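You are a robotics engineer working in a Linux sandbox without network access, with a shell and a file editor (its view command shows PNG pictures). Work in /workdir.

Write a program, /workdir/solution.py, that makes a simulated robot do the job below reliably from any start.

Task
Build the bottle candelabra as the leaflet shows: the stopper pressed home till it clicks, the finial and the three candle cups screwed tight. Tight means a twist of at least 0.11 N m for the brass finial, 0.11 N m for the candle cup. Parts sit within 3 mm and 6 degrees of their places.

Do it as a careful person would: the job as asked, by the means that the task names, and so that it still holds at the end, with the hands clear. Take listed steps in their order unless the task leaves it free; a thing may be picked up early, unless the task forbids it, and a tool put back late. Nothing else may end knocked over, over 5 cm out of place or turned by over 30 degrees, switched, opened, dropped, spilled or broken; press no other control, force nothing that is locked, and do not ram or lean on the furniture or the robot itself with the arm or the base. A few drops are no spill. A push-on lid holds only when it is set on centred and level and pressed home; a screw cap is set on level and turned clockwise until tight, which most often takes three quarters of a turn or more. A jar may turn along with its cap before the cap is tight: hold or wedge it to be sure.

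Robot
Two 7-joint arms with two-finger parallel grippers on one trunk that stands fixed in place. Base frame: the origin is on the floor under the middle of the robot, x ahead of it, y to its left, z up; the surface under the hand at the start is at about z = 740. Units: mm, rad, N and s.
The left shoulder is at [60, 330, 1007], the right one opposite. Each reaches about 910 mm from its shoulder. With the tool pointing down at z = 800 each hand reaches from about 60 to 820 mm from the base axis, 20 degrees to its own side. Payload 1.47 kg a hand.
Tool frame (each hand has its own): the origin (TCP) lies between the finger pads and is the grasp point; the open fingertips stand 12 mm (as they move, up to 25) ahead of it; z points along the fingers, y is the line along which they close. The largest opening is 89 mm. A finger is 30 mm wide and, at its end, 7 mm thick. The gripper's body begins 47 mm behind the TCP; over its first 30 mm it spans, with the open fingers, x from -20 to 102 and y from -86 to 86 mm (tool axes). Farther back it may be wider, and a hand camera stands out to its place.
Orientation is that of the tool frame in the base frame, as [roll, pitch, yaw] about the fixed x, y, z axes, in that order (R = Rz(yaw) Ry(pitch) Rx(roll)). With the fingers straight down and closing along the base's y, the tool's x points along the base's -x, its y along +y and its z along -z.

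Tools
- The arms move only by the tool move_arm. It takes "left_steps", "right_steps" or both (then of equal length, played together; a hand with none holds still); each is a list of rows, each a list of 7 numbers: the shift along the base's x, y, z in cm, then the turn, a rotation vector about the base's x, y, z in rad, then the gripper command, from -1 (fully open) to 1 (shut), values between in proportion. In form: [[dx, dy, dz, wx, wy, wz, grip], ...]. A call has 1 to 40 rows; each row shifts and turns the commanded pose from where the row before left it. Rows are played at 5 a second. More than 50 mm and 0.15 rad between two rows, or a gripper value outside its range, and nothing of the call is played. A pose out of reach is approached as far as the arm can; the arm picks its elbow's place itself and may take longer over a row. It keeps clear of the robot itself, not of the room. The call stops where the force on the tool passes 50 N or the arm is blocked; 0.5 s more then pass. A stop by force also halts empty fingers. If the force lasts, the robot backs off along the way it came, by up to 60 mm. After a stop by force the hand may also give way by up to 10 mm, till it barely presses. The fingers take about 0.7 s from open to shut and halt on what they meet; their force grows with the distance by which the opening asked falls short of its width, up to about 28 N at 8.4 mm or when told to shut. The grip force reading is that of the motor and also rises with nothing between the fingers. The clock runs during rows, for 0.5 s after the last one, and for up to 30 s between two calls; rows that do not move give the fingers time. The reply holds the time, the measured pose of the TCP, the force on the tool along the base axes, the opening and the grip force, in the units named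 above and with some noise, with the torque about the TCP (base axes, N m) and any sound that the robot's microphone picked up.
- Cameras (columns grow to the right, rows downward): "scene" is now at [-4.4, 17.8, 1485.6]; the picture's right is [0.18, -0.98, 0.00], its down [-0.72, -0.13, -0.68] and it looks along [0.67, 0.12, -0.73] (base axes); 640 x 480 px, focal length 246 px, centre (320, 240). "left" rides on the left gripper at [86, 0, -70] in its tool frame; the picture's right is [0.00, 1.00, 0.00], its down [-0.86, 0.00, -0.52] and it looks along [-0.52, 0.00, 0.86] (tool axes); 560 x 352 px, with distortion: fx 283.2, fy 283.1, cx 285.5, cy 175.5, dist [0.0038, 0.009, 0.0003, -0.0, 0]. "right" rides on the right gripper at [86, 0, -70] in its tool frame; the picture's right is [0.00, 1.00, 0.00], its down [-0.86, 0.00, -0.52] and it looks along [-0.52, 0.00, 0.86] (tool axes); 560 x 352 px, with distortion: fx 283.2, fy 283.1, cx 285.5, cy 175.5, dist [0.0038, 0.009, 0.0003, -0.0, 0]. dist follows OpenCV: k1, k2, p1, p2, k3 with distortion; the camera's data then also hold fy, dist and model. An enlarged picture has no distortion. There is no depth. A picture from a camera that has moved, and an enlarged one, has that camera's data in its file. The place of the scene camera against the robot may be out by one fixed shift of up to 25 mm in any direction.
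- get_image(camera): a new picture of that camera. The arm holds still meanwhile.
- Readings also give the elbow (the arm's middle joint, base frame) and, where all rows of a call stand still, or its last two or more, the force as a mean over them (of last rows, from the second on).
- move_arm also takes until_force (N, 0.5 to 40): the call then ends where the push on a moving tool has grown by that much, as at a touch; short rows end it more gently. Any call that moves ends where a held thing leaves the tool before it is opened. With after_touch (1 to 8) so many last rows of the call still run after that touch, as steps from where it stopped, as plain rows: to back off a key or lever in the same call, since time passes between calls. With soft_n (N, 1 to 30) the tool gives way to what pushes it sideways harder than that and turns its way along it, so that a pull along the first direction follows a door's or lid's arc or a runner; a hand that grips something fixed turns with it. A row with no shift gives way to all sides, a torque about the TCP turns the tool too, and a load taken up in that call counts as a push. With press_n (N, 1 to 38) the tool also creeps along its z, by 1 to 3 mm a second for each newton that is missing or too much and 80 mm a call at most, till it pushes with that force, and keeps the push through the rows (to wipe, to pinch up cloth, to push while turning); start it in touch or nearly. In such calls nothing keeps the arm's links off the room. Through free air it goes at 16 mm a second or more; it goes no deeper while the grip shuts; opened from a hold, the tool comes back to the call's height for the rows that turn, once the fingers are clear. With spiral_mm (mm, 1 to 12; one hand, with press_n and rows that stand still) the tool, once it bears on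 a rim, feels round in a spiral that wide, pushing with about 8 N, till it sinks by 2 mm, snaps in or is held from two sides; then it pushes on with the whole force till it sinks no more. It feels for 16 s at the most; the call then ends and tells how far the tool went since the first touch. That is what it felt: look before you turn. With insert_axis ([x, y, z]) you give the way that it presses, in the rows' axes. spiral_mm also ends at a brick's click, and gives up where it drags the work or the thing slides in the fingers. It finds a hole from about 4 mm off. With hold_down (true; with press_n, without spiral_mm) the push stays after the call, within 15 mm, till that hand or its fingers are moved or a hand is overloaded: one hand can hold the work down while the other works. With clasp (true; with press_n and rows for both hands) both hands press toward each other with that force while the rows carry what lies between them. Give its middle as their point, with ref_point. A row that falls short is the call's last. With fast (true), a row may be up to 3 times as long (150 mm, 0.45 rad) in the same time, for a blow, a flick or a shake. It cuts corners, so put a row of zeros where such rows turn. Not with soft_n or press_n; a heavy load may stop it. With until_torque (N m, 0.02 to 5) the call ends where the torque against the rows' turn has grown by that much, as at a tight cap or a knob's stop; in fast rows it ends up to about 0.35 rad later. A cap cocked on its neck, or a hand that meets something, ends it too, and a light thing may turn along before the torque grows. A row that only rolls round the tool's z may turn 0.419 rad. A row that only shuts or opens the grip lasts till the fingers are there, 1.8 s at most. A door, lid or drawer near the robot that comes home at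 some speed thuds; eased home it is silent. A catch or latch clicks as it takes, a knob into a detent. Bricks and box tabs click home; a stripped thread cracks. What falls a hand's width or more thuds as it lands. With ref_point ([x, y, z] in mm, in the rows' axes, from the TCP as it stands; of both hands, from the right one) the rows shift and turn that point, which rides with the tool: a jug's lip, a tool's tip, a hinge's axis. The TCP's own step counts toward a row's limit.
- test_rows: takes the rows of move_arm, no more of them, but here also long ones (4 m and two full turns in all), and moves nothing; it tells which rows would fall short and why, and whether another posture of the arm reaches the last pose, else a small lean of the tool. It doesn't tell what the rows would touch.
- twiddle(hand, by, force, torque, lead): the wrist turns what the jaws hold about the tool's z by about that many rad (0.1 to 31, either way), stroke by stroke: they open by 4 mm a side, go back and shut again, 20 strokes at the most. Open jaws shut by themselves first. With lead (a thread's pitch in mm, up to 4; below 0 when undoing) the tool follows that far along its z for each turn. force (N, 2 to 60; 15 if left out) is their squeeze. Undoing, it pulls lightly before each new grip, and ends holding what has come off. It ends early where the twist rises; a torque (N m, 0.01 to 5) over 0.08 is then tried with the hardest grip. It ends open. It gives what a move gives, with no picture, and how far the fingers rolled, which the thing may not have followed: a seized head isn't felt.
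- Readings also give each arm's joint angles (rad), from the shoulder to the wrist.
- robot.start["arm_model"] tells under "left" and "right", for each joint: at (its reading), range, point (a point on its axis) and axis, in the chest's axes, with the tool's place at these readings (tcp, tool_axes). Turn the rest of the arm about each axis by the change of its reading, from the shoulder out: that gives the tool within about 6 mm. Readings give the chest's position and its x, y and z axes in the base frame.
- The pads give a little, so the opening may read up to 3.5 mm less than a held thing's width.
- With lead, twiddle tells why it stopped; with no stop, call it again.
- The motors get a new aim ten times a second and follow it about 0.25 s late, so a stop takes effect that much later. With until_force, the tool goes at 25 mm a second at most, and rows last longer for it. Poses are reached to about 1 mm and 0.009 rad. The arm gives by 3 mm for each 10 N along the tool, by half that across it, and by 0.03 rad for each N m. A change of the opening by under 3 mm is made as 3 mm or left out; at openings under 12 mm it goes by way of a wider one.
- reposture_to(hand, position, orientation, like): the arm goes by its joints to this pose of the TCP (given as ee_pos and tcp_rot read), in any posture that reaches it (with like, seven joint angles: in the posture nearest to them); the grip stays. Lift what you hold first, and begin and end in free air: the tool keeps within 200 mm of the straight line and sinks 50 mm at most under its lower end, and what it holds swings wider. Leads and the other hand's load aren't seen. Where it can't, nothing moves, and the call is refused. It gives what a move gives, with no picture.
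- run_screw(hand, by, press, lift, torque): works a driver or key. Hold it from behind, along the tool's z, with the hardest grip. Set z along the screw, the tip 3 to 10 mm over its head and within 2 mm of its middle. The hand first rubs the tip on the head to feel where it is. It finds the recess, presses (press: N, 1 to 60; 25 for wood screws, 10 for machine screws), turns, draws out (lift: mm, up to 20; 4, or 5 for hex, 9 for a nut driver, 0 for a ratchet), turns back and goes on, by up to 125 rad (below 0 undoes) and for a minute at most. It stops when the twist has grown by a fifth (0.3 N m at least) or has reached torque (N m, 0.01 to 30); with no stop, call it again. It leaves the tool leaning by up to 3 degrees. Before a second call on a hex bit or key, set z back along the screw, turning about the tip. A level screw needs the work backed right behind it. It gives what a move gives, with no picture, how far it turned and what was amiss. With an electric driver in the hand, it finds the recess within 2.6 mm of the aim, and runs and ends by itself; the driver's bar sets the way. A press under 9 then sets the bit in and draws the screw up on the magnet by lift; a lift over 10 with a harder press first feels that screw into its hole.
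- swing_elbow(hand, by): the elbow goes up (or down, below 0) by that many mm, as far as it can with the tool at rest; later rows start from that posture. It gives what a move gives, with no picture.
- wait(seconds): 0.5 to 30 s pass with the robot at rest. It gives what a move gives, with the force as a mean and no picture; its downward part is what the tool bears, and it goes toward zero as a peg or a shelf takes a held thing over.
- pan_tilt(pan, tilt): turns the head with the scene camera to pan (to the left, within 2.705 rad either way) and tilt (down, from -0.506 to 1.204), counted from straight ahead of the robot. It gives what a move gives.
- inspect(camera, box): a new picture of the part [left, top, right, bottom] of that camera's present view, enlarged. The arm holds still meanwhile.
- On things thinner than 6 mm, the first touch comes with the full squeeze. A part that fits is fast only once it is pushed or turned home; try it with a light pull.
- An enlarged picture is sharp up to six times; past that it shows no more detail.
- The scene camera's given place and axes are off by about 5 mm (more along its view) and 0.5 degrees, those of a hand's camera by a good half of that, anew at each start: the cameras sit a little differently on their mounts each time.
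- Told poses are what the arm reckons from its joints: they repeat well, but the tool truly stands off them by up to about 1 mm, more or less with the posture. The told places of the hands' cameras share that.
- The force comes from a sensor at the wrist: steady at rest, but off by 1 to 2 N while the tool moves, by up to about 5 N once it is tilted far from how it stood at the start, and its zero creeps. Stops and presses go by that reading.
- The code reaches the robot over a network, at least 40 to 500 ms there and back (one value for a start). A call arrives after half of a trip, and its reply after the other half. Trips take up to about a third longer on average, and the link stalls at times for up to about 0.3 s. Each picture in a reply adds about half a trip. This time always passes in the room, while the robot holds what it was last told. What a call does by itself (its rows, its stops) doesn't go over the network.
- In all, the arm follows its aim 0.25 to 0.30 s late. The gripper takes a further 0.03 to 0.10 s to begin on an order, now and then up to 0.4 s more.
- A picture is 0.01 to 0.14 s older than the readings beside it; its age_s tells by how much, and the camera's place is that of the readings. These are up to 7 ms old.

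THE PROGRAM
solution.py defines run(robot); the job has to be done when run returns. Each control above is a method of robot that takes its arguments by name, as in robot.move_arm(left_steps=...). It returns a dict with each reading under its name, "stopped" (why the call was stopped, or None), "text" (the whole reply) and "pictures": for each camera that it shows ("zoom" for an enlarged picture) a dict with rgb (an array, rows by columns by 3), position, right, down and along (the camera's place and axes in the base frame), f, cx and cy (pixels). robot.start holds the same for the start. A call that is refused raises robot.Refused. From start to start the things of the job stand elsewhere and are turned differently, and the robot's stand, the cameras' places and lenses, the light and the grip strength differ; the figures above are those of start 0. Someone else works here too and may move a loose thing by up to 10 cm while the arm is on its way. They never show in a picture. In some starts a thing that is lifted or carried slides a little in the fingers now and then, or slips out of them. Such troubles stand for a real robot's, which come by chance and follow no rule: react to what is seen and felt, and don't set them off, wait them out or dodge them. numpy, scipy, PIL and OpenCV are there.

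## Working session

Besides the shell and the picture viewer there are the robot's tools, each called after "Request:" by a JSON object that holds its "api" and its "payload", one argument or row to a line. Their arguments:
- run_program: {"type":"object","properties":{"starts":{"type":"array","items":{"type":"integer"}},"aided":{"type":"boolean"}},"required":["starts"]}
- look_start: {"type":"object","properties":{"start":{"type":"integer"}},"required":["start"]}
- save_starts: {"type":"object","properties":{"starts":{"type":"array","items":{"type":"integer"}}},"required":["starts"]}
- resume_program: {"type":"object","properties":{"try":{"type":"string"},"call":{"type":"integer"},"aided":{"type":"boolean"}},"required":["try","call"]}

Start 0 reads:
time: 0.0
left_ee_pos: [362.1, 147.6, 1082.6]
left_tcp_rot: [-3.141, 0.0, -3.141]
left_ft_force: [0.0, 0.0, 0.0]
left_torque: [0.0, 0.0, 0.0]
left_width: 88.7
left_gripper_force: 0.0
left_joint angles: [1.073, -0.471, -0.408, 2.115, -0.182, 1.464, -2.417]
left_elbow: [34.9, 419.0, 1290.1]
right_ee_pos: [487.3, -223.3, 1001.3]
right_tcp_rot: [-3.14, 0.0, 3.14]
right_ft_force: [0.0, 0.0, 0.0]
right_torque: [0.0, 0.0, 0.0]
right_width: 88.7
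right_gripper_force: 0.1
right_joint angles: [1.81, -0.668, -1.255, 2.03, -0.644, 1.396, -2.377]
right_elbow: [148.0, -482.0, 1247.0]
chest position: [0.2, 0.1, 1006.8]
chest axes: [[1.0, 0.0, 0.0], [0.0, 1.0, 0.0], [0.0, 0.0, 1.0]]
head pan, tilt: [0.182, 0.819]
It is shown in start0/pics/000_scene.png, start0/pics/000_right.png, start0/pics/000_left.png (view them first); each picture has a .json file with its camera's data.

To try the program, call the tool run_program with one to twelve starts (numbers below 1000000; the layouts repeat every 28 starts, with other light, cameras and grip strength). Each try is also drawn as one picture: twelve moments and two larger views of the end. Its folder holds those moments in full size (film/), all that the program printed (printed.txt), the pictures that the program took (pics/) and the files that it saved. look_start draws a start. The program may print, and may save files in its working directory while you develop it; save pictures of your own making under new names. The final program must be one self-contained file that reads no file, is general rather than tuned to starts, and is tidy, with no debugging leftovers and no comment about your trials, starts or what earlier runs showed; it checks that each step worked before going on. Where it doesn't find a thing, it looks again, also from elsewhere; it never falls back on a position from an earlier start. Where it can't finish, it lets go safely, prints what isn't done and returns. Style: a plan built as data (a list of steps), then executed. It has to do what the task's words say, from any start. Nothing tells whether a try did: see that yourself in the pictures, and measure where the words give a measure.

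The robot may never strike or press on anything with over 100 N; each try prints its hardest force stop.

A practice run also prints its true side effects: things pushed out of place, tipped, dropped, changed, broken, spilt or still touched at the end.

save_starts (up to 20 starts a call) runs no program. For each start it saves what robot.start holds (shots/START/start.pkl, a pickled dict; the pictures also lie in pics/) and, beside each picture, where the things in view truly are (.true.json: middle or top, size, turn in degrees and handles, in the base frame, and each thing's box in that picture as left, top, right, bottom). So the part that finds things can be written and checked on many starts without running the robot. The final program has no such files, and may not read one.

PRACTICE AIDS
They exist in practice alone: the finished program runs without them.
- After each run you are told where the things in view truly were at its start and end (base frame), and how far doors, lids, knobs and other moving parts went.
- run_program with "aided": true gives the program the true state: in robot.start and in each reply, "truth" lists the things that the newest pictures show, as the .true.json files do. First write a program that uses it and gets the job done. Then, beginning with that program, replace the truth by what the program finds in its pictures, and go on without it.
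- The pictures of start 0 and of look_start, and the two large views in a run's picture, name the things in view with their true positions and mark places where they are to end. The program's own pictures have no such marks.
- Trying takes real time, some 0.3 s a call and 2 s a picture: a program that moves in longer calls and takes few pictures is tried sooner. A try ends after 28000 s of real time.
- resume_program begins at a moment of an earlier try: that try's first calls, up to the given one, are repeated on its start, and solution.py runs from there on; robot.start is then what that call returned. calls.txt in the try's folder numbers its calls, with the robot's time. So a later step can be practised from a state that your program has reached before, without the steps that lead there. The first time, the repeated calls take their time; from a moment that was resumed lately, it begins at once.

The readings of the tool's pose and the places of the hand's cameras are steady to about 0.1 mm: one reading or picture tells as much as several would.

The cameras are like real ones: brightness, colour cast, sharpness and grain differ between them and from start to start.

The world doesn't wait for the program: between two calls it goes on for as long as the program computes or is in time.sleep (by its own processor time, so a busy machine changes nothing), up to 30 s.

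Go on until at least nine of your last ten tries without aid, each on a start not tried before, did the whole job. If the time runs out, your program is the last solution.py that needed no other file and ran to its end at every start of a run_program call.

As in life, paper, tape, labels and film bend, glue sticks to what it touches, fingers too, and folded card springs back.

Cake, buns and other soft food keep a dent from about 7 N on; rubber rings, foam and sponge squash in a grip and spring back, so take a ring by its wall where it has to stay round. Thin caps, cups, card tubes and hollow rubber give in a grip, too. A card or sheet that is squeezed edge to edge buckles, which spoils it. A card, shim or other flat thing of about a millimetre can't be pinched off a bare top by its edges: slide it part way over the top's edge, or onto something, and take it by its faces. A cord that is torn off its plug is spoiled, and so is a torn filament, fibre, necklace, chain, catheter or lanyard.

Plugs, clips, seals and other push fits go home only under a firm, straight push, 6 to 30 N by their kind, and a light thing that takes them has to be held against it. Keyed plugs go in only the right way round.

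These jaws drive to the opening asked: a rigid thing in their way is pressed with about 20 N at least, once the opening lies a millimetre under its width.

```bash
cd /workdir; ls -laR . | head -50; for f in start0/pics/*.json; do echo $f; cat $f; echo; done; nproc; free -g; python3 -V; pip list 2>/dev/null
```

```text
.:
total 16
drwxr-xr-x  4 agent agent 4096 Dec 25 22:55 .
drwxr-xr-x 22 root  root  4096 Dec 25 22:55 ..
drwxr-xr-x  2 agent agent 4096 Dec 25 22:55 pics
drwxr-xr-x  3 agent agent 4096 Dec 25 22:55 start0

./pics:
total 8
drwxr-xr-x 2 agent agent 4096 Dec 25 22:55 .
drwxr-xr-x 4 agent agent 4096 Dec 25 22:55 ..

./start0:
total 12
drwxr-xr-x 3 agent agent 4096 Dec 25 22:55 .
drwxr-xr-x 4 agent agent 4096 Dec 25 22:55 ..
drwxr-xr-x 2 agent agent 4096 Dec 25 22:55 pics

./start0/pics:
total 960
drwxr-xr-x 2 agent agent   4096 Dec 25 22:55 .
drwxr-xr-x 3 agent agent   4096 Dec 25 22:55 ..
-rw-r--r-- 1 agent agent    268 Jan  1  1970 000_left.json
-rw-r--r-- 1 agent agent 293177 Jan  1  1970 000_left.png
-rw-r--r-- 1 agent agent    269 Jan  1  1970 000_right.json
-rw-r--r-- 1 agent agent 276771 Jan  1  1970 000_right.png
-rw-r--r-- 1 agent agent    191 Jan  1  1970 000_scene.json
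-rw-r--r-- 1 agent agent 388171 Jan  1  1970 000_scene.png
start0/pics/000_left.json
{"position": [276.1, 146.9, 1152.9], "right": [-0.0006, 1.0, 0.0018], "down": [0.8561, -0.0004, 0.5168], "along": [0.5168, 0.0018, -0.8561], "f": 283.2, "cx": 285.5, "cy": 175.5, "fy": 283.1, "dist": [0.0038, 0.009, 0.0003, -0.0, 0], "model": "radial", "age_s": 0.026}
start0/pics/000_right.json
{"position": [400.5, -222.3, 1072.3], "right": [0.0001, 1.0, -0.0006], "down": [0.8557, 0.0002, 0.5174], "along": [0.5174, -0.0006, -0.8557], "f": 283.2, "cx": 285.5, "cy": 175.5, "fy": 283.1, "dist": [0.0038, 0.009, 0.0003, -0.0, 0], "model": "radial", "age_s": 0.029}
start0/pics/000_scene.json
{"position": [-4.4, 17.8, 1485.6], "right": [0.18, -0.9837, 0.0], "down": [-0.7177, -0.1313, -0.6838], "along": [0.6727, 0.1231, -0.7296], "f": 245.8, "cx": 320.0, "cy": 240.0, "age_s": 0.04}
2
               total        used        free      shared  buff/cache   available
Mem:               3           0           3           0           0           3
Swap:              0           0           0
Python 3.13.15
```

View /workdir/start0/pics/000_scene.png

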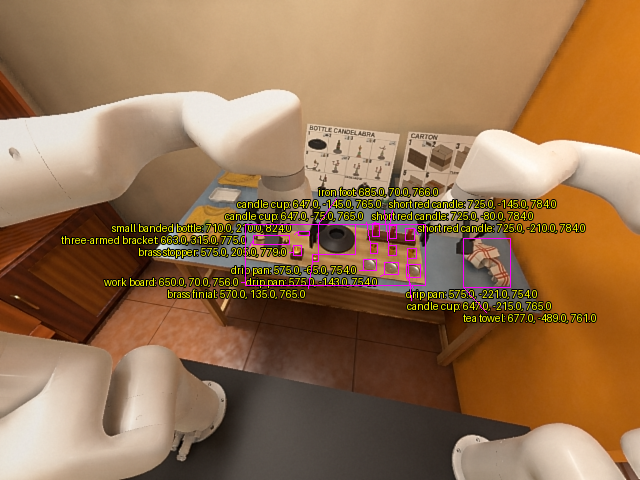

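View /workdir/start0/pics/000_right.png

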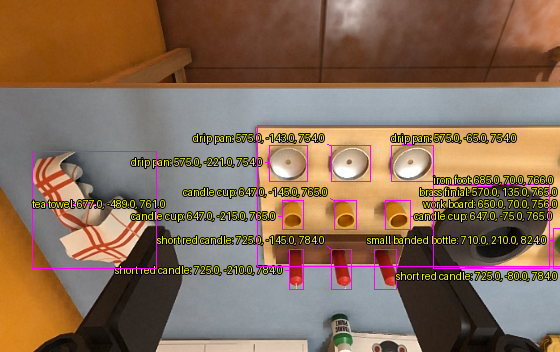

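View /workdir/start0/pics/000_left.png

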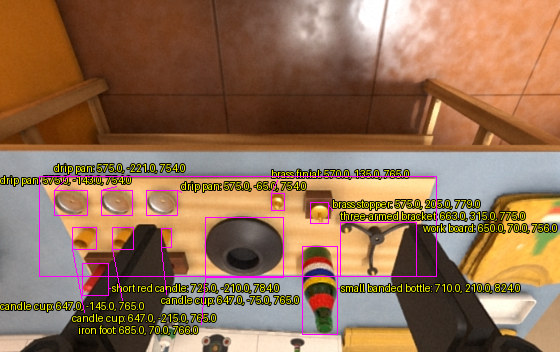

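Request:
{"api": "save_starts", "payload": {
  "starts": [0,1,2,3,4,5,6,7,8,9,10,11,12,13]
}}

```text
shots/0: start.pkl, pics/000_scene.true.json, pics/000_right.true.json, pics/000_left.true.json
shots/1: start.pkl, pics/000_scene.true.json, pics/000_right.true.json, pics/000_left.true.json
shots/2: start.pkl, pics/000_scene.true.json, pics/000_right.true.json, pics/000_left.true.json
shots/3: start.pkl, pics/000_scene.true.json, pics/000_right.true.json, pics/000_left.true.json
shots/4: start.pkl, pics/000_scene.true.json, pics/000_right.true.json, pics/000_left.true.json
shots/5: start.pkl, pics/000_scene.true.json, pics/000_right.true.json, pics/000_left.true.json
shots/6: start.pkl, pics/000_scene.true.json, pics/000_right.true.json, pics/000_left.true.json
shots/7: start.pkl, pics/000_scene.true.json, pics/000_right.true.json, pics/000_left.true.json
shots/8: start.pkl, pics/000_scene.true.json, pics/000_right.true.json, pics/000_left.true.json
shots/9: start.pkl, pics/000_scene.true.json, pics/000_right.true.json, pics/000_left.true.json
shots/10: start.pkl, pics/000_scene.true.json, pics/000_right.true.json, pics/000_left.true.json
shots/11: start.pkl, pics/000_scene.true.json, pics/000_right.true.json, pics/000_left.true.json
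shots/12: start.pkl, pics/000_scene.true.json, pics/000_right.true.json, pics/000_left.true.json
shots/13: start.pkl, pics/000_scene.true.json, pics/000_right.true.json, pics/000_left.true.json
```

Request:
{"api": "look_start", "payload": {
  "start": 1
}}

```text
time: 0.0
left_ee_pos: [428.0, 176.1, 1007.0]
left_tcp_rot: [-3.141, 0.0, -3.14]
left_ft_force: [0.0, 0.0, 0.0]
left_torque: [0.0, 0.0, 0.0]
left_width: 88.9
left_gripper_force: 0.2
left_joint angles: [0.679, -0.271, -0.255, 2.196, -0.072, 1.21, -2.683]
left_elbow: [46.1, 358.7, 1303.1]
right_ee_pos: [401.5, -229.8, 1100.6]
right_tcp_rot: [3.135, -0.002, 3.135]
right_ft_force: [0.0, 0.0, 0.0]
right_torque: [0.0, 0.0, 0.0]
right_width: 88.9
right_gripper_force: 0.0
right_joint angles: [1.361, -0.637, -0.749, 2.033, -0.41, 1.599, -2.428]
right_elbow: [65.0, -478.1, 1265.0]
chest position: [-0.2, 0.0, 1007.0]
chest axes: [[1.0, 0.0, 0.0], [0.0, 1.0, 0.0], [0.0, 0.0, 1.0]]
head pan, tilt: [0.098, 0.805]
pictures: runs/002_start1/pics/000_scene.png, runs/002_start1/pics/000_right.png, runs/002_start1/pics/000_left.png
```

```bash
cd /workdir; cat shots/0/pics/000_scene.true.json; echo; python3 -c "
import pickle
d=pickle.load(open('shots/0/start.pkl','rb'))
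for k,v in d.items():
    if k=='pictures':
        for c,p in v.items(): print(c,{a:(b.shape if a=='rgb' else b) for a,b in p.items()})
    else: print(k,':',v)
"; python3 -c "import cv2, scipy, numpy, PIL; print(cv2.__version__, scipy.__version__, numpy.__version__, PIL.__version__)"; python3 -c "import matplotlib; print(matplotlib.__version__)"; python3 -c "import mujoco"
```

```text
{"time_s": 0.0, "things": [{"name": "small banded bottle", "centre": [710.0, 210.0, 824.0], "size": [58.0, 58.0, 150.0], "yaw": 0.0, "tilt": 0, "foot_top_z": [749.0, 899.0], "box": [298, 231, 309, 235]}, {"name": "three-armed bracket", "centre": [663.0, 315.0, 775.0], "size": [145.0, 128.0, 38.0], "yaw": -90.0, "tilt": 0, "foot_top_z": [756.0, 794.0], "box": [253, 235, 289, 244]}, {"name": "drip pan", "centre": [575.0, -65.0, 754.0], "size": [48.0, 47.0, 11.0], "yaw": 0.0, "tilt": 0, "foot_top_z": [749.0, 760.0], "box": [363, 259, 376, 270]}, {"name": "short red candle", "centre": [725.0, -80.0, 784.0], "size": [19.0, 19.0, 70.0], "yaw": 0.0, "tilt": 0, "foot_top_z": [749.0, 819.0], "box": [372, 223, 379, 236]}, {"name": "drip pan", "centre": [575.0, -143.0, 754.0], "size": [48.0, 47.0, 11.0], "yaw": 0.0, "tilt": 0, "foot_top_z": [749.0, 760.0], "box": [384, 262, 398, 274]}, {"name": "short red candle", "centre": [725.0, -145.0, 784.0], "size": [19.0, 19.0, 70.0], "yaw": 0.0, "tilt": 0, "foot_top_z": [749.0, 819.0], "box": [389, 225, 396, 238]}, {"name": "drip pan", "centre": [575.0, -221.0, 754.0], "size": [48.0, 47.0, 11.0], "yaw": 0.0, "tilt": 0, "foot_top_z": [749.0, 760.0], "box": [406, 264, 420, 277]}, {"name": "short red candle", "centre": [725.0, -210.0, 784.0], "size": [19.0, 19.0, 70.0], "yaw": 0.0, "tilt": 0, "foot_top_z": [749.0, 819.0], "box": [405, 228, 414, 240]}, {"name":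 "brass stopper", "centre": [575.0, 205.0, 779.0], "size": [30.0, 30.0, 56.0], "yaw": 0.0, "tilt": 0, "foot_top_z": [751.0, 807.0], "box": [293, 245, 301, 255]}, {"name": "brass finial", "centre": [570.0, 135.0, 765.0], "size": [22.0, 21.0, 32.0], "yaw": 0.0, "tilt": 0, "foot_top_z": [749.0, 781.0], "box": [312, 254, 318, 261]}, {"name": "candle cup", "centre": [647.0, -75.0, 765.0], "size": [26.0, 26.0, 33.0], "yaw": 0.0, "tilt": 0, "foot_top_z": [749.0, 782.0], "box": [370, 243, 377, 253]}, {"name": "candle cup", "centre": [647.0, -145.0, 765.0], "size": [26.0, 26.0, 33.0], "yaw": 0.0, "tilt": 0, "foot_top_z": [749.0, 782.0], "box": [388, 245, 396, 255]}, {"name": "candle cup", "centre": [647.0, -215.0, 765.0], "size": [26.0, 26.0, 33.0], "yaw": 0.0, "tilt": 0, "foot_top_z": [749.0, 782.0], "box": [407, 248, 416, 258]}, {"name": "tea towel", "centre": [677.0, -489.0, 761.0], "corners": [[800.0, -471.0, 748.0], [565.0, -495.0, 741.0], [579.0, -550.0, 741.0], [805.0, -512.0, 741.0]], "top_z": 803.0, "own_corners": [[565.0, -495.0, 741.0], [656.0, -537.0, 741.0], [805.0, -512.0, 741.0], [662.0, -516.0, 799.0]], "lies_open": 0.2, "box": [463, 238, 510, 287]}, {"name": "work board", "centre": [650.0, 70.0, 756.0], "size": [660.0, 240.0, 33.0], "yaw": -90.0, "tilt": 0, "foot_top_z": [740.0, 773.0], "box": [245, 224, 425, 285]}, {"name": "iron foot", "centre": [685.0, 70.0, 766.0], "size": [150.0, 150.0, 35.0], "yaw": -90.0, "tilt": 0, "foot_top_z": [749.0, 784.0], "box": [318, 224, 355, 254]}]}
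stopped : None
text : time: 0.0
left_ee_pos: [362.1, 147.6, 1082.6]
left_tcp_rot: [-3.141, 0.0, -3.141]
left_ft_force: [0.0, 0.0, 0.0]
left_torque: [0.0, 0.0, 0.0]
left_width: 88.7
left_gripper_force: 0.0
left_joint angles: [1.073, -0.471, -0.408, 2.115, -0.182, 1.464, -2.417]
left_elbow: [34.9, 419.0, 1290.1]
right_ee_pos: [487.3, -223.3, 1001.3]
right_tcp_rot: [-3.14, 0.0, 3.14]
right_ft_force: [0.0, 0.0, 0.0]
right_torque: [0.0, 0.0, 0.0]
right_width: 88.7
right_gripper_force: 0.1
right_joint angles: [1.81, -0.668, -1.255, 2.03, -0.644, 1.396, -2.377]
right_elbow: [148.0, -482.0, 1247.0]
chest position: [0.2, 0.1, 1006.8]
chest axes: [[1.0, 0.0, 0.0], [0.0, 1.0, 0.0], [0.0, 0.0, 1.0]]
head pan, tilt: [0.182, 0.819]
time : 0.0
left_ee_pos : [362.1, 147.6, 1082.6]
left_tcp_rot : [-3.141, 0.0, -3.141]
left_ft_force : [0.0, 0.0, 0.0]
left_torque : [0.0, 0.0, 0.0]
left_width : 88.7
left_gripper_force : 0.0
left_joint angles : [1.073, -0.471, -0.408, 2.115, -0.182, 1.464, -2.417]
left_elbow : [34.9, 419.0, 1290.1]
right_ee_pos : [487.3, -223.3, 1001.3]
right_tcp_rot : [-3.14, 0.0, 3.14]
right_ft_force : [0.0, 0.0, 0.0]
right_torque : [0.0, 0.0, 0.0]
right_width : 88.7
right_gripper_force : 0.1
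right_joint angles : [1.81, -0.668, -1.255, 2.03, -0.644, 1.396, -2.377]
right_elbow : [148.0, -482.0, 1247.0]
chest position : [0.2, 0.1, 1006.8]
chest axes : [[1.0, 0.0, 0.0], [0.0, 1.0, 0.0], [0.0, 0.0, 1.0]]
head pan, tilt : [0.182, 0.819]
scene {'position': array([  -4.4,   17.8, 1485.6]), 'right': array([ 0.18  , -0.9837,  0.    ]), 'down': array([-0.7177, -0.1313, -0.6838]), 'along': array([ 0.6727,  0.1231, -0.7296]), 'f': 245.8, 'cx': 320.0, 'cy': 240.0, 'age_s': 0.04, 'rgb': (480, 640, 3)}
right {'position': array([ 400.5, -222.3, 1072.3]), 'right': array([ 1.e-04,  1.e+00, -6.e-04]), 'down': array([8.557e-01, 2.000e-04, 5.174e-01]), 'along': array([ 5.174e-01, -6.000e-04, -8.557e-01]), 'f': 283.2, 'cx': 285.5, 'cy': 175.5, 'fy': 283.1, 'dist': array([ 0.0038,  0.009 ,  0.0003, -0.    ,  0.    ]), 'model': 'radial', 'age_s': 0.029, 'rgb': (352, 560, 3)}
left {'position': array([ 276.1,  146.9, 1152.9]), 'right': array([-6.0e-04,  1.0e+00,  1.8e-03]), 'down': array([ 8.561e-01, -4.000e-04,  5.168e-01]), 'along': array([ 0.5168,  0.0018, -0.8561]), 'f': 283.2, 'cx': 285.5, 'cy': 175.5, 'fy': 283.1, 'dist': array([ 0.0038,  0.009 ,  0.0003, -0.    ,  0.    ]), 'model': 'radial', 'age_s': 0.026, 'rgb': (352, 560, 3)}
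arm_model : {'left': {'at': [1.07373, -0.47054, -0.40806, 2.11569, -0.18169, 1.46468, -2.41658], 'range': [[-3.05433, 3.05433], [-2.02458, 2.05949], [-3.05433, 3.05433], [-0.05236, 3.15905], [-3.05433, 3.05433], [-1.65806, 3.10669], [-3.05433, 3.05433]], 'point': [[60.0, 330.0, 0.0], [60.0, 330.0, 0.0], [-3.3, 446.8, 261.2], [35.5, 418.9, 283.0], [305.6, 198.1, 322.4], [305.6, 198.1, 322.4], [362.5, 147.7, 225.4]], 'axis': [[0.0, 0.0, -1.0], [0.879, 0.4768, 0.0], [0.2162, -0.3985, -0.8913], [0.6382, 0.7486, -0.1799], [-0.744, 0.6597, 0.1061], [0.6635, 0.7482, -0.0003], [0.0004, 0.0001, 1.0]], 'slides': [False, False, False, False, False, False, False], 'tcp': [362.4, 147.7, 75.6], 'tool_axes': [[-1.0, 0.0004, 0.0004], [0.0004, 1.0, -0.0001], [-0.0004, -0.0001, -1.0]]}, 'right': {'at': [1.80991, -0.66829, -1.25559, 2.02912, -0.6435, 1.39644, -2.37714], 'range': [[-3.05433, 3.05433], [-2.02458, 2.05949], [-3.05433, 3.05433], [-0.05236, 3.15905], [-3.05433, 3.05433], [-1.65806, 3.10669], [-3.05433, 3.05433]], 'point': [[60.0, -330.0, 0.0], [60.0, -330.0, 0.0], [103.0, -506.4, 230.0], [148.5, -482.1, 240.1], [432.1, -275.1, 241.3], [432.1, -275.1, 241.3], [487.1, -222.8, 144.2]], 'axis': [[0.0, 0.0, 1.0], [-0.9715, -0.2369, 0.0], [0.1468, -0.6019, 0.7849], [-0.478, 0.6516, 0.5891], [0.7117, 0.6803, -0.175], [-0.6912, 0.7226, -0.0021], [0.0003, -0.0025, -1.0]], 'slides': [False, False, False, False, False, False, False], 'tcp': [487.1, -223.2, -5.6], 'tool_axes': [[-1.0, 0.0012, -0.0003], [0.0012, 1.0, -0.0025], [0.0003, -0.0025, -1.0]]}}
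4.12.0 1.16.1 2.3.5 12.3.0Traceback (most recent call last):
  File "<string>", line 1, in <module>
    import matplotlib; print(matplotlib.__version__)
    ^^^^^^^^^^^^^^^^^
ModuleNotFoundError: No module named 'matplotlib'
```

View /workdir/runs/002_start1/pics/000_scene.png

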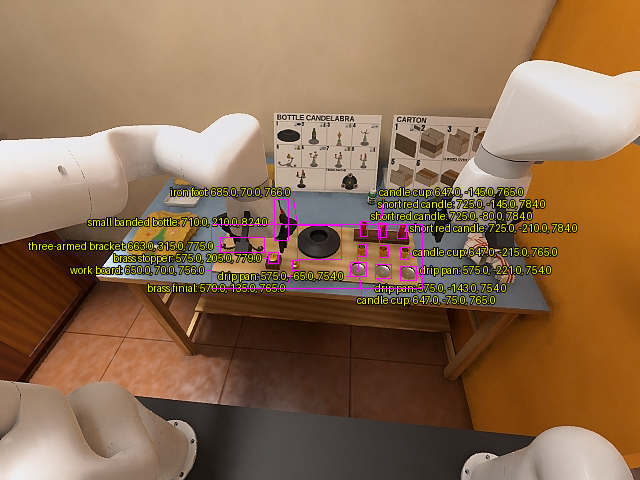

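Request:
{"api": "save_starts", "payload": {
  "starts": [14,15,16,17,18,19,20,21,22,23,24,25,26,27,28,29]
}}

```text
shots/14: start.pkl, pics/000_scene.true.json, pics/000_right.true.json, pics/000_left.true.json
shots/15: start.pkl, pics/000_scene.true.json, pics/000_right.true.json, pics/000_left.true.json
shots/16: start.pkl, pics/000_scene.true.json, pics/000_right.true.json, pics/000_left.true.json
shots/17: start.pkl, pics/000_scene.true.json, pics/000_right.true.json, pics/000_left.true.json
shots/18: start.pkl, pics/000_scene.true.json, pics/000_right.true.json, pics/000_left.true.json
shots/19: start.pkl, pics/000_scene.true.json, pics/000_right.true.json, pics/000_left.true.json
shots/20: start.pkl, pics/000_scene.true.json, pics/000_right.true.json, pics/000_left.true.json
shots/21: start.pkl, pics/000_scene.true.json, pics/000_right.true.json, pics/000_left.true.json
shots/22: start.pkl, pics/000_scene.true.json, pics/000_right.true.json, pics/000_left.true.json
shots/23: start.pkl, pics/000_scene.true.json, pics/000_right.true.json, pics/000_left.true.json
shots/24: start.pkl, pics/000_scene.true.json, pics/000_right.true.json, pics/000_left.true.json
shots/25: start.pkl, pics/000_scene.true.json, pics/000_right.true.json, pics/000_left.true.json
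shots/26: start.pkl, pics/000_scene.true.json, pics/000_right.true.json, pics/000_left.true.json
shots/27: start.pkl, pics/000_scene.true.json, pics/000_right.true.json, pics/000_left.true.json
shots/28: start.pkl, pics/000_scene.true.json, pics/000_right.true.json, pics/000_left.true.json
shots/29: start.pkl, pics/000_scene.true.json, pics/000_right.true.json, pics/000_left.true.json
```

```bash
cd /workdir; cat > show_truth.py <<'E'
import json,glob,sys,pickle
for s in range(30):
    things={}
    for c in ['scene','left','right']:
        try: d=json.load(open(f'shots/{s}/pics/000_{c}.true.json'))
        except Exception as e: continue
        for t in d['things']:
            things[(t['name'],tuple(t['centre']))]=t
    st=pickle.load(open(f'shots/{s}/start.pkl','rb'))
    print(s, st['left_ee_pos'], st['right_ee_pos'], st['chest position'], st['head pan, tilt'])
    print('    ', '; '.join(f"{k[0].split()[-1]} {int(k[1][0])},{int(k[1][1])},{int(k[1][2])} y{t.get('yaw')}" for k,t in sorted(things.items())))
E
sleep 20; python3 show_truth.py
```

```text
0 [362.1, 147.6, 1082.6] [487.3, -223.3, 1001.3] [0.2, 0.1, 1006.8] [0.182, 0.819]
     finial 570,135,765 y0.0; stopper 575,205,779 y0.0; cup 647,-215,765 y0.0; cup 647,-145,765 y0.0; cup 647,-75,765 y0.0; pan 575,-221,754 y0.0; pan 575,-143,754 y0.0; pan 575,-65,754 y0.0; foot 685,70,766 y-90.0; candle 725,-210,784 y0.0; candle 725,-145,784 y0.0; candle 725,-80,784 y0.0; bottle 710,210,824 y0.0; towel 677,-489,761 yNone; bracket 663,315,775 y-90.0; board 650,70,756 y-90.0
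1 [428.0, 176.1, 1007.0] [401.5, -229.8, 1100.6] [-0.2, 0.0, 1007.0] [0.098, 0.805]
     finial 570,135,765 y0.0; stopper 575,205,779 y0.0; cup 647,-215,765 y0.0; cup 647,-145,765 y0.0; cup 647,-75,765 y0.0; pan 575,-221,754 y0.0; pan 575,-143,754 y0.0; pan 575,-65,754 y0.0; foot 685,70,766 y-90.0; candle 725,-210,784 y0.0; candle 725,-145,784 y0.0; candle 725,-80,784 y0.0; bottle 710,210,824 y0.0; bracket 663,315,775 y-90.0; board 650,70,756 y-90.0
2 [430.9, 169.6, 1013.7] [425.1, -182.6, 1023.6] [-0.1, -0.1, 1007.1] [0.096, 0.73]
     finial 570,135,765 y0.0; stopper 575,205,779 y0.0; cup 647,-215,765 y0.0; cup 647,-145,765 y0.0; cup 647,-75,765 y0.0; pan 575,-221,754 y0.0; pan 575,-143,754 y0.0; pan 575,-65,754 y0.0; foot 685,70,766 y-90.0; candle 725,-210,784 y0.0; candle 725,-145,784 y0.0; candle 725,-80,784 y0.0; bottle 710,210,824 y0.0; bracket 663,315,775 y-90.0; board 650,70,756 y-90.0
3 [439.4, 144.7, 1019.1] [416.7, -201.6, 1058.2] [-0.0, -0.0, 1006.9] [0.147, 0.82]
     finial 570,135,765 y0.0; stopper 575,205,779 y0.0; cup 647,-215,765 y0.0; cup 647,-145,765 y0.0; cup 647,-75,765 y0.0; pan 575,-221,754 y0.0; pan 575,-143,754 y0.0; pan 575,-65,754 y0.0; foot 685,70,766 y-90.0; candle 725,-210,784 y0.0; candle 725,-145,784 y0.0; candle 725,-80,784 y0.0; bottle 710,210,824 y0.0; bracket 663,315,775 y-90.0; board 650,70,756 y-90.0
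4 [430.8, 168.8, 1059.5] [421.5, -191.5, 1059.1] [0.0, -0.0, 1007.1] [0.049, 0.796]
     finial 570,135,765 y0.0; stopper 575,205,779 y0.0; cup 647,-215,765 y0.0; cup 647,-145,765 y0.0; cup 647,-75,765 y0.0; pan 575,-221,754 y0.0; pan 575,-143,754 y0.0; pan 575,-65,754 y0.0; foot 685,70,766 y-90.0; candle 725,-210,784 y0.0; candle 725,-145,784 y0.0; candle 725,-80,784 y0.0; bottle 710,210,824 y0.0; bracket 663,315,775 y-90.0; board 650,70,756 y-90.0
5 [415.6, 203.7, 1065.5] [421.6, -191.2, 1058.7] [0.0, 0.1, 1007.1] [0.093, 0.808]
     finial 570,135,765 y0.0; stopper 575,205,779 y0.0; cup 647,-215,765 y0.0; cup 647,-145,765 y0.0; cup 647,-75,765 y0.0; pan 575,-221,754 y0.0; pan 575,-143,754 y0.0; pan 575,-65,754 y0.0; foot 685,70,766 y-90.0; candle 725,-210,784 y0.0; candle 725,-145,784 y0.0; candle 725,-80,784 y0.0; bottle 710,210,824 y0.0; bracket 663,315,775 y-90.0; board 650,70,756 y-90.0
6 [442.3, 136.7, 1047.6] [360.7, -151.4, 1096.6] [-0.1, 0.2, 1007.0] [0.033, 0.799]
     finial 570,135,765 y0.0; stopper 575,205,779 y0.0; cup 647,-215,765 y0.0; cup 647,-145,765 y0.0; cup 647,-75,765 y0.0; pan 575,-221,754 y0.0; pan 575,-143,754 y0.0; pan 575,-65,754 y0.0; foot 685,70,766 y-90.0; candle 725,-210,784 y0.0; candle 725,-145,784 y0.0; candle 725,-80,784 y0.0; bottle 710,210,824 y0.0; bracket 663,315,775 y-90.0; board 650,70,756 y-90.0
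7 [432.0, 165.9, 1023.8] [418.1, -198.0, 1068.3] [-0.0, -0.1, 1007.0] [0.009, 0.876]
     finial 570,135,765 y0.0; stopper 575,205,779 y0.0; cup 647,-215,765 y0.0; cup 647,-145,765 y0.0; cup 647,-75,765 y0.0; pan 575,-221,754 y0.0; pan 575,-143,754 y0.0; pan 575,-65,754 y0.0; foot 685,70,766 y-90.0; candle 725,-210,784 y0.0; candle 725,-145,784 y0.0; candle 725,-80,784 y0.0; bottle 710,210,824 y0.0; bracket 663,315,775 y-90.0; board 650,70,756 y-90.0
8 [430.3, 170.2, 1029.6] [435.0, -159.7, 996.0] [0.2, -0.0, 1007.0] [0.077, 0.798]
     finial 570,135,765 y0.0; stopper 575,205,779 y0.0; cup 647,-215,765 y0.0; cup 647,-145,765 y0.0; cup 647,-75,765 y0.0; pan 575,-221,754 y0.0; pan 575,-143,754 y0.0; pan 575,-65,754 y0.0; foot 685,70,766 y-90.0; candle 725,-210,784 y0.0; candle 725,-145,784 y0.0; candle 725,-80,784 y0.0; bottle 710,210,824 y0.0; bracket 663,315,775 y-90.0; board 650,70,756 y-90.0
9 [415.3, 204.7, 1046.6] [418.6, -197.8, 1047.3] [-0.0, -0.0, 1006.9] [0.133, 0.813]
     finial 570,135,765 y0.0; stopper 575,205,779 y0.0; cup 647,-215,765 y0.0; cup 647,-145,765 y0.0; cup 647,-75,765 y0.0; pan 575,-221,754 y0.0; pan 575,-143,754 y0.0; pan 575,-65,754 y0.0; foot 685,70,766 y-90.0; candle 725,-210,784 y0.0; candle 725,-145,784 y0.0; candle 725,-80,784 y0.0; bottle 710,210,824 y0.0; bracket 663,315,775 y-90.0; board 650,70,756 y-90.0
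10 [423.6, 185.0, 1081.6] [366.4, -137.1, 1075.7] [0.0, -0.0, 1006.8] [0.11, 0.808]
     finial 570,135,765 y0.0; stopper 575,205,779 y0.0; cup 647,-215,765 y0.0; cup 647,-145,765 y0.0; cup 647,-75,765 y0.0; pan 575,-221,754 y0.0; pan 575,-143,754 y0.0; pan 575,-65,754 y0.0; foot 685,70,766 y-90.0; candle 725,-210,784 y0.0; candle 725,-145,784 y0.0; candle 725,-80,784 y0.0; bottle 710,210,824 y0.0; bracket 663,315,775 y-90.0; board 650,70,756 y-90.0
11 [372.2, 122.8, 1088.5] [436.5, -155.0, 1021.1] [0.1, -0.1, 1006.8] [0.075, 0.812]
     finial 570,135,765 y0.0; stopper 575,205,779 y0.0; cup 647,-215,765 y0.0; cup 647,-145,765 y0.0; cup 647,-75,765 y0.0; pan 575,-221,754 y0.0; pan 575,-143,754 y0.0; pan 575,-65,754 y0.0; foot 685,70,766 y-90.0; candle 725,-210,784 y0.0; candle 725,-145,784 y0.0; candle 725,-80,784 y0.0; bottle 710,210,824 y0.0; bracket 663,315,775 y-90.0; board 650,70,756 y-90.0
12 [432.5, 164.7, 1053.5] [459.1, -199.8, 1006.1] [0.0, -0.0, 1007.2] [0.054, 0.812]
     finial 570,135,765 y0.0; stopper 575,205,779 y0.0; cup 647,-215,765 y0.0; cup 647,-145,765 y0.0; cup 647,-75,765 y0.0; pan 575,-221,754 y0.0; pan 575,-143,754 y0.0; pan 575,-65,754 y0.0; foot 685,70,766 y-90.0; candle 725,-210,784 y0.0; candle 725,-145,784 y0.0; candle 725,-80,784 y0.0; bottle 710,210,824 y0.0; towel 677,-489,761 yNone; bracket 663,315,775 y-90.0; board 650,70,756 y-90.0
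13 [441.5, 138.4, 1013.4] [434.8, -159.0, 1062.5] [-0.0, 0.2, 1007.1] [-0.066, 0.618]
     finial 570,135,765 y0.0; stopper 575,205,779 y0.0; cup 647,-215,765 y0.0; cup 647,-145,765 y0.0; cup 647,-75,765 y0.0; pan 575,-221,754 y0.0; pan 575,-143,754 y0.0; pan 575,-65,754 y0.0; foot 685,70,766 y-90.0; candle 725,-210,784 y0.0; candle 725,-145,784 y0.0; candle 725,-80,784 y0.0; bottle 710,210,824 y0.0; bracket 663,315,775 y-90.0; board 650,70,756 y-90.0
14 [429.9, 171.1, 1048.2] [427.9, -177.2, 1054.6] [0.1, -0.1, 1007.2] [0.161, 0.819]
     finial 570,135,765 y0.0; stopper 575,205,779 y0.0; cup 647,-215,765 y0.0; cup 647,-145,765 y0.0; cup 647,-75,765 y0.0; pan 575,-221,754 y0.0; pan 575,-143,754 y0.0; pan 575,-65,754 y0.0; foot 685,70,766 y-90.0; candle 725,-210,784 y0.0; candle 725,-145,784 y0.0; candle 725,-80,784 y0.0; bottle 710,210,824 y0.0; bracket 663,315,775 y-90.0; board 650,70,756 y-90.0
15 [495.7, 199.7, 996.3] [357.3, -160.9, 1088.8] [0.1, -0.0, 1007.0] [0.152, 0.71]
     finial 570,135,765 y0.0; stopper 575,205,779 y0.0; cup 647,-215,765 y0.0; cup 647,-145,765 y0.0; cup 647,-75,765 y0.0; pan 575,-221,754 y0.0; pan 575,-143,754 y0.0; pan 575,-65,754 y0.0; foot 685,70,766 y-90.0; candle 725,-210,784 y0.0; candle 725,-145,784 y0.0; candle 725,-80,784 y0.0; bottle 710,210,824 y0.0; bracket 663,315,775 y-90.0; board 650,70,756 y-90.0
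16 [351.2, 173.5, 1099.1] [425.7, -181.0, 1067.9] [-0.1, -0.1, 1007.0] [-0.026, 0.873]
     finial 570,135,765 y0.0; stopper 575,205,779 y0.0; cup 647,-215,765 y0.0; cup 647,-145,765 y0.0; cup 647,-75,765 y0.0; pan 575,-221,754 y0.0; pan 575,-143,754 y0.0; pan 575,-65,754 y0.0; candle 725,-210,784 y0.0; candle 725,-145,784 y0.0; candle 725,-80,784 y0.0; bottle 710,210,824 y0.0; bracket 663,315,775 y-90.0
17 [356.8, 160.2, 1087.9] [431.2, -233.2, 1018.3] [0.2, -0.1, 1006.9] [0.159, 0.827]
     finial 570,135,765 y0.0; stopper 575,205,779 y0.0; cup 647,-215,765 y0.0; cup 647,-145,765 y0.0; cup 647,-75,765 y0.0; pan 575,-221,754 y0.0; pan 575,-143,754 y0.0; pan 575,-65,754 y0.0; candle 725,-210,784 y0.0; candle 725,-145,784 y0.0; candle 725,-80,784 y0.0; bottle 710,210,824 y0.0; towel 677,-489,761 yNone; bracket 663,315,775 y-90.0
18 [442.8, 225.1, 1075.9] [415.2, -204.6, 1039.5] [0.2, 0.1, 1006.9] [0.253, 0.873]
     finial 570,135,765 y0.0; stopper 575,205,779 y0.0; cup 647,-215,765 y0.0; cup 647,-145,765 y0.0; cup 647,-75,765 y0.0; pan 575,-221,754 y0.0; pan 575,-143,754 y0.0; pan 575,-65,754 y0.0; foot 685,70,766 y-90.0; candle 725,-210,784 y0.0; candle 725,-145,784 y0.0; candle 725,-80,784 y0.0; bottle 710,210,824 y0.0; bracket 663,315,775 y-90.0; board 650,70,756 y-90.0
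19 [426.8, 179.7, 1042.3] [348.8, -178.0, 1099.6] [-0.2, 0.0, 1007.0] [0.082, 0.81]
     finial 570,135,765 y0.0; stopper 575,205,779 y0.0; cup 647,-215,765 y0.0; cup 647,-145,765 y0.0; cup 647,-75,765 y0.0; pan 575,-221,754 y0.0; pan 575,-143,754 y0.0; pan 575,-65,754 y0.0; foot 685,70,766 y-90.0; candle 725,-210,784 y0.0; candle 725,-145,784 y0.0; candle 725,-80,784 y0.0; bottle 710,210,824 y0.0; bracket 663,315,775 y-90.0; board 650,70,756 y-90.0
20 [424.8, 181.6, 1015.0] [408.9, -216.6, 1093.1] [0.1, 0.1, 1007.0] [0.319, 0.778]
     finial 570,135,765 y0.0; stopper 575,205,779 y0.0; cup 647,-215,765 y0.0; cup 647,-145,765 y0.0; cup 647,-75,765 y0.0; pan 575,-221,754 y0.0; pan 575,-143,754 y0.0; pan 575,-65,754 y0.0; foot 685,70,766 y-90.0; candle 725,-210,784 y0.0; candle 725,-145,784 y0.0; candle 725,-80,784 y0.0; bottle 710,210,824 y0.0; bracket 663,315,775 y-90.0; board 650,70,756 y-90.0
21 [423.2, 186.2, 1065.8] [410.3, -213.9, 1070.6] [-0.0, 0.1, 1006.9] [0.152, 0.728]
     finial 570,135,765 y0.0; stopper 575,205,779 y0.0; cup 647,-215,765 y0.0; cup 647,-145,765 y0.0; cup 647,-75,765 y0.0; pan 575,-221,754 y0.0; pan 575,-143,754 y0.0; pan 575,-65,754 y0.0; foot 685,70,766 y-90.0; candle 725,-210,784 y0.0; candle 725,-145,784 y0.0; candle 725,-80,784 y0.0; bottle 710,210,824 y0.0; bracket 663,315,775 y-90.0; board 650,70,756 y-90.0
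22 [431.1, 168.5, 1012.8] [422.7, -188.4, 1063.3] [-0.1, 0.1, 1006.9] [0.171, 0.826]
     finial 570,135,765 y0.0; stopper 575,205,779 y0.0; cup 647,-215,765 y0.0; cup 647,-145,765 y0.0; cup 647,-75,765 y0.0; pan 575,-221,754 y0.0; pan 575,-143,754 y0.0; pan 575,-65,754 y0.0; foot 685,70,766 y-90.0; candle 725,-210,784 y0.0; candle 725,-145,784 y0.0; candle 725,-80,784 y0.0; bottle 710,210,824 y0.0; bracket 663,315,775 y-90.0; board 650,70,756 y-90.0
23 [426.4, 180.2, 1030.2] [405.7, -223.0, 1059.7] [-0.0, -0.0, 1006.9] [0.054, 0.806]
     finial 570,135,765 y0.0; stopper 575,205,779 y0.0; cup 647,-215,765 y0.0; cup 647,-145,765 y0.0; cup 647,-75,765 y0.0; pan 575,-221,754 y0.0; pan 575,-143,754 y0.0; pan 575,-65,754 y0.0; foot 685,70,766 y-90.0; candle 725,-210,784 y0.0; candle 725,-145,784 y0.0; candle 725,-80,784 y0.0; bottle 710,210,824 y0.0; bracket 663,315,775 y-90.0; board 650,70,756 y-90.0
24 [437.1, 153.0, 1025.5] [363.3, -146.8, 1086.2] [-0.1, -0.1, 1007.0] [0.037, 0.806]
     finial 570,135,765 y0.0; stopper 575,205,779 y0.0; cup 647,-215,765 y0.0; cup 647,-145,765 y0.0; cup 647,-75,765 y0.0; pan 575,-221,754 y0.0; pan 575,-143,754 y0.0; pan 575,-65,754 y0.0; foot 685,70,766 y-90.0; candle 725,-210,784 y0.0; candle 725,-145,784 y0.0; candle 725,-80,784 y0.0; bottle 710,210,824 y0.0; bracket 663,315,775 y-90.0; board 650,70,756 y-90.0
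25 [370.5, 126.2, 1088.5] [448.3, -254.7, 1088.7] [0.1, -0.1, 1006.9] [0.141, 0.824]
     finial 570,135,765 y0.0; stopper 575,205,779 y0.0; cup 647,-215,765 y0.0; cup 647,-145,765 y0.0; cup 647,-75,765 y0.0; pan 575,-221,754 y0.0; pan 575,-143,754 y0.0; pan 575,-65,754 y0.0; candle 725,-210,784 y0.0; candle 725,-145,784 y0.0; candle 725,-80,784 y0.0; bottle 710,210,824 y0.0; bracket 663,315,775 y-90.0
26 [370.5, 126.7, 1082.3] [422.1, -190.1, 1023.9] [-0.0, 0.3, 1006.9] [0.133, 0.819]
     finial 570,135,765 y0.0; stopper 575,205,779 y0.0; cup 647,-215,765 y0.0; cup 647,-145,765 y0.0; cup 647,-75,765 y0.0; pan 575,-221,754 y0.0; pan 575,-143,754 y0.0; pan 575,-65,754 y0.0; candle 725,-210,784 y0.0; candle 725,-145,784 y0.0; candle 725,-80,784 y0.0; bottle 710,210,824 y0.0; bracket 663,315,775 y-90.0; board 650,70,756 y-90.0
27 [440.1, 142.8, 1052.1] [420.9, -192.5, 1045.5] [-0.1, 0.0, 1006.8] [0.084, 0.853]
     finial 570,135,765 y0.0; stopper 575,205,779 y0.0; cup 647,-215,765 y0.0; cup 647,-145,765 y0.0; cup 647,-75,765 y0.0; pan 575,-221,754 y0.0; pan 575,-143,754 y0.0; pan 575,-65,754 y0.0; foot 685,70,766 y-90.0; candle 725,-210,784 y0.0; candle 725,-145,784 y0.0; candle 725,-80,784 y0.0; bottle 710,210,824 y0.0; bracket 663,315,775 y-90.0; board 650,70,756 y-90.0
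28 [423.6, 186.0, 1083.5] [568.1, -307.6, 1003.7] [0.0, 0.1, 1007.0] [0.222, 0.745]
     finial 570,135,765 y0.0; stopper 575,205,779 y0.0; cup 647,-215,765 y0.0; cup 647,-145,765 y0.0; cup 647,-75,765 y0.0; pan 575,-221,754 y0.0; pan 575,-143,754 y0.0; pan 575,-65,754 y0.0; foot 685,70,766 y-90.0; candle 725,-210,784 y0.0; candle 725,-145,784 y0.0; candle 725,-80,784 y0.0; bottle 710,210,824 y0.0; towel 677,-489,761 yNone; bracket 663,315,775 y-90.0; board 650,70,756 y-90.0
29 [432.7, 164.0, 995.9] [431.1, -166.0, 1008.8] [0.0, 0.2, 1006.9] [-0.072, 0.644]
     finial 570,135,765 y0.0; stopper 575,205,779 y0.0; cup 647,-215,765 y0.0; cup 647,-145,765 y0.0; cup 647,-75,765 y0.0; pan 575,-221,754 y0.0; pan 575,-143,754 y0.0; pan 575,-65,754 y0.0; foot 685,70,766 y-90.0; candle 725,-210,784 y0.0; candle 725,-145,784 y0.0; candle 725,-80,784 y0.0; bottle 710,210,824 y0.0; bracket 663,315,775 y-90.0; board 650,70,756 y-90.0
```

```bash
cd /workdir; cat > solution.py <<'E'
import numpy as np
from PIL import Image
def run(robot):
    def save(r,name,key='zoom'):
        Image.fromarray(r['pictures'][key]['rgb']).save(name)
        print(name,{k:(v.shape if k=='rgb' else v) for k,v in r['pictures'][key].items()})
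    r=robot.move_arm(left_steps=[[0,3,0,0,0,0,-1]]*7,right_steps=[[0,-2,0,0,0,0,-1]]*7)
    print(r['text']); print(r.keys(), r['pictures'].keys())
    r=robot.pan_tilt(pan=0.05,tilt=0.6)
    print(r['text'])
    r=robot.get_image(camera='scene'); save(r,'s.png','scene')
    p=r['pictures']['scene']
    def proj(P):
        d=np.array(P)-p['position']
        return p['cx']+p['f']*d@p['right']/(d@p['along']),p['cy']+p['f']*d@p['down']/(d@p['along'])
    u,v=proj([990,50,890]); print(u,v)
    r=robot.inspect(camera='scene',box=[u-70,v-55,u+70,v+50]); save(r,'z1.png'); print(r['text'])
    u,v=proj([650,70,760]); print(u,v)
    r=robot.inspect(camera='scene',box=[u,v-45,u+110,v+40]); save(r,'z2.png')
    r=robot.inspect(camera='scene',box=[u-110,v-45,u,v+40]); save(r,'z3.png')
E
```

```text
(no output)
```

Request:
{"api": "run_program", "payload": {
  "starts": [1]
}}

```text
start 1: the program ran to its end; ended at 4 s after 6 calls; force stops 0; side effects: none; picture: runs/004_start1/film.png
truly, at the start (base frame, mm): small banded bottle middle [710.0, 210.0, 824.0], turned 0.0 degrees; three-armed bracket middle [663.0, 315.0, 775.0], turned -90.0 degrees; drip pan middle [575.0, -65.0, 754.0], turned 0.0 degrees; short red candle middle [725.0, -80.0, 784.0], turned 0.0 degrees; drip pan middle [575.0, -143.0, 754.0], turned 0.0 degrees; short red candle middle [725.0, -145.0, 784.0], turned 0.0 degrees; drip pan middle [575.0, -221.0, 754.0], turned 0.0 degrees; short red candle middle [725.0, -210.0, 784.0], turned 0.0 degrees; brass stopper middle [575.0, 205.0, 779.0], turned 0.0 degrees; brass finial middle [570.0, 135.0, 765.0], turned 0.0 degrees; candle cup middle [647.0, -75.0, 765.0], turned 0.0 degrees; candle cup middle [647.0,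 -145.0, 765.0], turned 0.0 degrees; candle cup middle [647.0, -215.0, 765.0], turned 0.0 degrees; work board middle [650.0, 70.0, 756.0], turned -90.0 degrees; iron foot middle [685.0, 70.0, 766.0], turned -90.0 degrees
truly, at the end (base frame, mm): small banded bottle middle [710.0, 210.0, 824.0], turned 0.0 degrees; three-armed bracket middle [663.0, 315.0, 775.0], turned -90.0 degrees; drip pan middle [575.0, -65.0, 754.0], turned 0.0 degrees; short red candle middle [725.0, -80.0, 784.0], turned 0.0 degrees; drip pan middle [575.0, -143.0, 754.0], turned 0.0 degrees; short red candle middle [725.0, -145.0, 784.0], turned 0.0 degrees; drip pan middle [575.0, -221.0, 754.0], turned 0.0 degrees; short red candle middle [725.0, -210.0, 784.0], turned 0.0 degrees; brass stopper middle [575.0, 205.0, 779.0], turned 0.0 degrees; brass finial middle [570.0, 135.0, 765.0], turned 0.0 degrees; candle cup middle [647.0, -75.0, 765.0], turned 0.0 degrees; candle cup middle [647.0, -145.0, 765.0], turned 0.0 degrees; candle cup middle [647.0, -215.0, 765.0], turned 0.0 degrees; folded yellow t-shirt middle [668.0, 608.0, 771.0], turned -89.0 degrees; folded yellow t-shirt middle [679.0, 601.0, 750.0], turned -91.0 degrees
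sition: [-0.2, 0.0, 1007.0]
chest axes: [[1.0, 0.0, 0.0], [0.0, 1.0, 0.0], [0.0, 0.0, 1.0]]
head pan, tilt: [0.096, 0.805]
dict_keys(['stopped', 'text', 'time', 'left_ee_pos', 'left_tcp_rot', 'left_ft_force', 'left_torque', 'left_width', 'left_gripper_force', 'left_joint angles', 'left_elbow', 'right_ee_pos', 'right_tcp_rot', 'right_ft_force', 'right_torque', 'right_width', 'right_gripper_force', 'right_joint angles', 'right_elbow', "left joints allow a turn about the tool's z of", "right joints allow a turn about the tool's z of", 'chest position', 'chest axes', 'head pan, tilt', 'pictures']) dict_keys([])
time: 3.2
left_ee_pos: [427.8, 386.6, 1006.8]
left_tcp_rot: [-3.141, 0.0, 3.142]
left_ft_force: [0.1, 0.0, 0.1]
left_torque: [0.0, 0.02, 0.0]
left_width: 88.9
left_gripper_force: 0.0
left_joint angles: [0.559, -0.44, -0.607, 2.271, -0.258, 1.251, -3.061]
left_elbow: [3.1, 401.0, 1290.1]
right_ee_pos: [401.5, -369.7, 1100.7]
right_tcp_rot: [3.134, 0.0, 3.136]
right_ft_force: [-0.2, 0.1, 0.1]
right_torque: [-0.02, -0.03, 0.0]
right_width: 88.9
right_gripper_force: 0.1
right_joint angles: [1.203, -0.841, -0.808, 2.042, -0.571, 1.726, -2.642]
right_elbow: [26.0, -524.9, 1228.9]
chest position: [-0.2, 0.0, 1007.0]
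chest axes: [[1.0, 0.0, 0.0], [0.0, 1.0, 0.0], [0.0, 0.0, 1.0]]
head pan, tilt: [0.052, 0.6]
s.png {'position': array([   9.8,    5.8, 1508.7]), 'right': array([ 0.0518, -0.9987,  0.    ]), 'down': array([-0.5642, -0.0293, -0.8251]), 'along': array([ 0.824 ,  0.0428, -0.565 ]), 'f': 292.3, 'cx': 320.0, 'cy': 240.0, 'age_s': 0.036, 'rgb': (480, 640, 3)}
321.6723411675701 228.94627883747052
z1.png {'position': array([   9.8,    5.8, 1508.7]), 'right': array([ 0.0518, -0.9987,  0.    ]), 'down': array([-0.5642, -0.0293, -0.8251]), 'along': array([ 0.824 ,  0.0428, -0.565 ]), 'f': 1336.0, 'cx': 312.2, 'cy': 302.2, 'age_s': 0.036, 'rgb': (480, 640, 3)}
4.57 times; it has an f, cx and cy of its own
310.5087379212533 318.08781154879875
z2.png {'position': array([   9.8,    5.8, 1508.7]), 'right': array([ 0.0518, -0.9987,  0.    ]), 'down': array([-0.5642, -0.0293, -0.8251]), 'along': array([ 0.824 ,  0.0428, -0.565 ]), 'f': 1650.4, 'cx': 63.1, 'cy': -186.9, 'age_s': 0.038, 'rgb': (480, 640, 3)}
z3.png {'position': array([   9.8,    5.8, 1508.7]), 'right': array([ 0.0518, -0.9987,  0.    ]), 'down': array([-0.5642, -0.0293, -0.8251]), 'along': array([ 0.824 ,  0.0428, -0.565 ]), 'f': 1650.4, 'cx': 684.2, 'cy': -186.9, 'age_s': 0.041, 'rgb': (480, 640, 3)}
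```

```bash
cd /workdir; ls -R runs/004_start1; cat runs/004_start1/printed.txt | head -30; cat runs/004_start1/calls.txt
```

```text
runs/004_start1:
calls.txt
film
film.png
pics
printed.txt
s.png
solution.py
z1.png
z2.png
z3.png

runs/004_start1/film:
00_0s.png
01_0s.png
02_0s.png
03_3s.png
04_3s.png
05_3s.png
06_3s.png
07_3s.png
08_3s.png
09_4s.png
10_4s.png
11_4s.png

runs/004_start1/pics:
000_left.json
000_left.png
000_right.json
000_right.png
000_scene.json
000_scene.png
003_scene.json
003_scene.png
004_zoom.json
004_zoom.png
005_zoom.json
005_zoom.png
006_zoom.json
006_zoom.png
time: 2.0
left_ee_pos: [428.0, 386.5, 1007.0]
left_tcp_rot: [-3.14, 0.0, 3.142]
left_ft_force: [-0.3, 0.3, 0.4]
left_torque: [-0.04, -0.04, 0.0]
left_width: 88.9
left_gripper_force: 0.0
left_joint angles: [0.56, -0.44, -0.609, 2.269, -0.257, 1.251, -3.061]
left_elbow: [3.1, 401.0, 1290.1]
right_ee_pos: [401.4, -369.9, 1100.7]
right_tcp_rot: [3.133, 0.0, 3.136]
right_ft_force: [-0.2, 0.0, 0.0]
right_torque: [-0.01, -0.02, 0.0]
right_width: 88.9
right_gripper_force: 0.0
right_joint angles: [1.203, -0.843, -0.808, 2.042, -0.571, 1.726, -2.642]
right_elbow: [25.1, -525.0, 1229.1]
left joints allow a turn about the tool's z of: [0.873, -6.283]
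right joints allow a turn about the tool's z of: [6.283, -1.047]
chest position: [-0.2, 0.0, 1007.0]
chest axes: [[1.0, 0.0, 0.0], [0.0, 1.0, 0.0], [0.0, 0.0, 1.0]]
head pan, tilt: [0.096, 0.805]
dict_keys(['stopped', 'text', 'time', 'left_ee_pos', 'left_tcp_rot', 'left_ft_force', 'left_torque', 'left_width', 'left_gripper_force', 'left_joint angles', 'left_elbow', 'right_ee_pos', 'right_tcp_rot', 'right_ft_force', 'right_torque', 'right_width', 'right_gripper_force', 'right_joint angles', 'right_elbow', "left joints allow a turn about the tool's z of", "right joints allow a turn about the tool's z of", 'chest position', 'chest axes', 'head pan, tilt', 'pictures']) dict_keys([])
time: 3.2
left_ee_pos: [427.8, 386.6, 1006.8]
left_tcp_rot: [-3.141, 0.0, 3.142]
left_ft_force: [0.1, 0.0, 0.1]
left_torque: [0.0, 0.02, 0.0]
left_width: 88.9
left_gripper_force: 0.0
1 2.0 s move_arm
2 3.2 s pan_tilt
3 3.3 s get_image
4 3.6 s inspect
5 3.8 s inspect
6 4.1 s inspect
```

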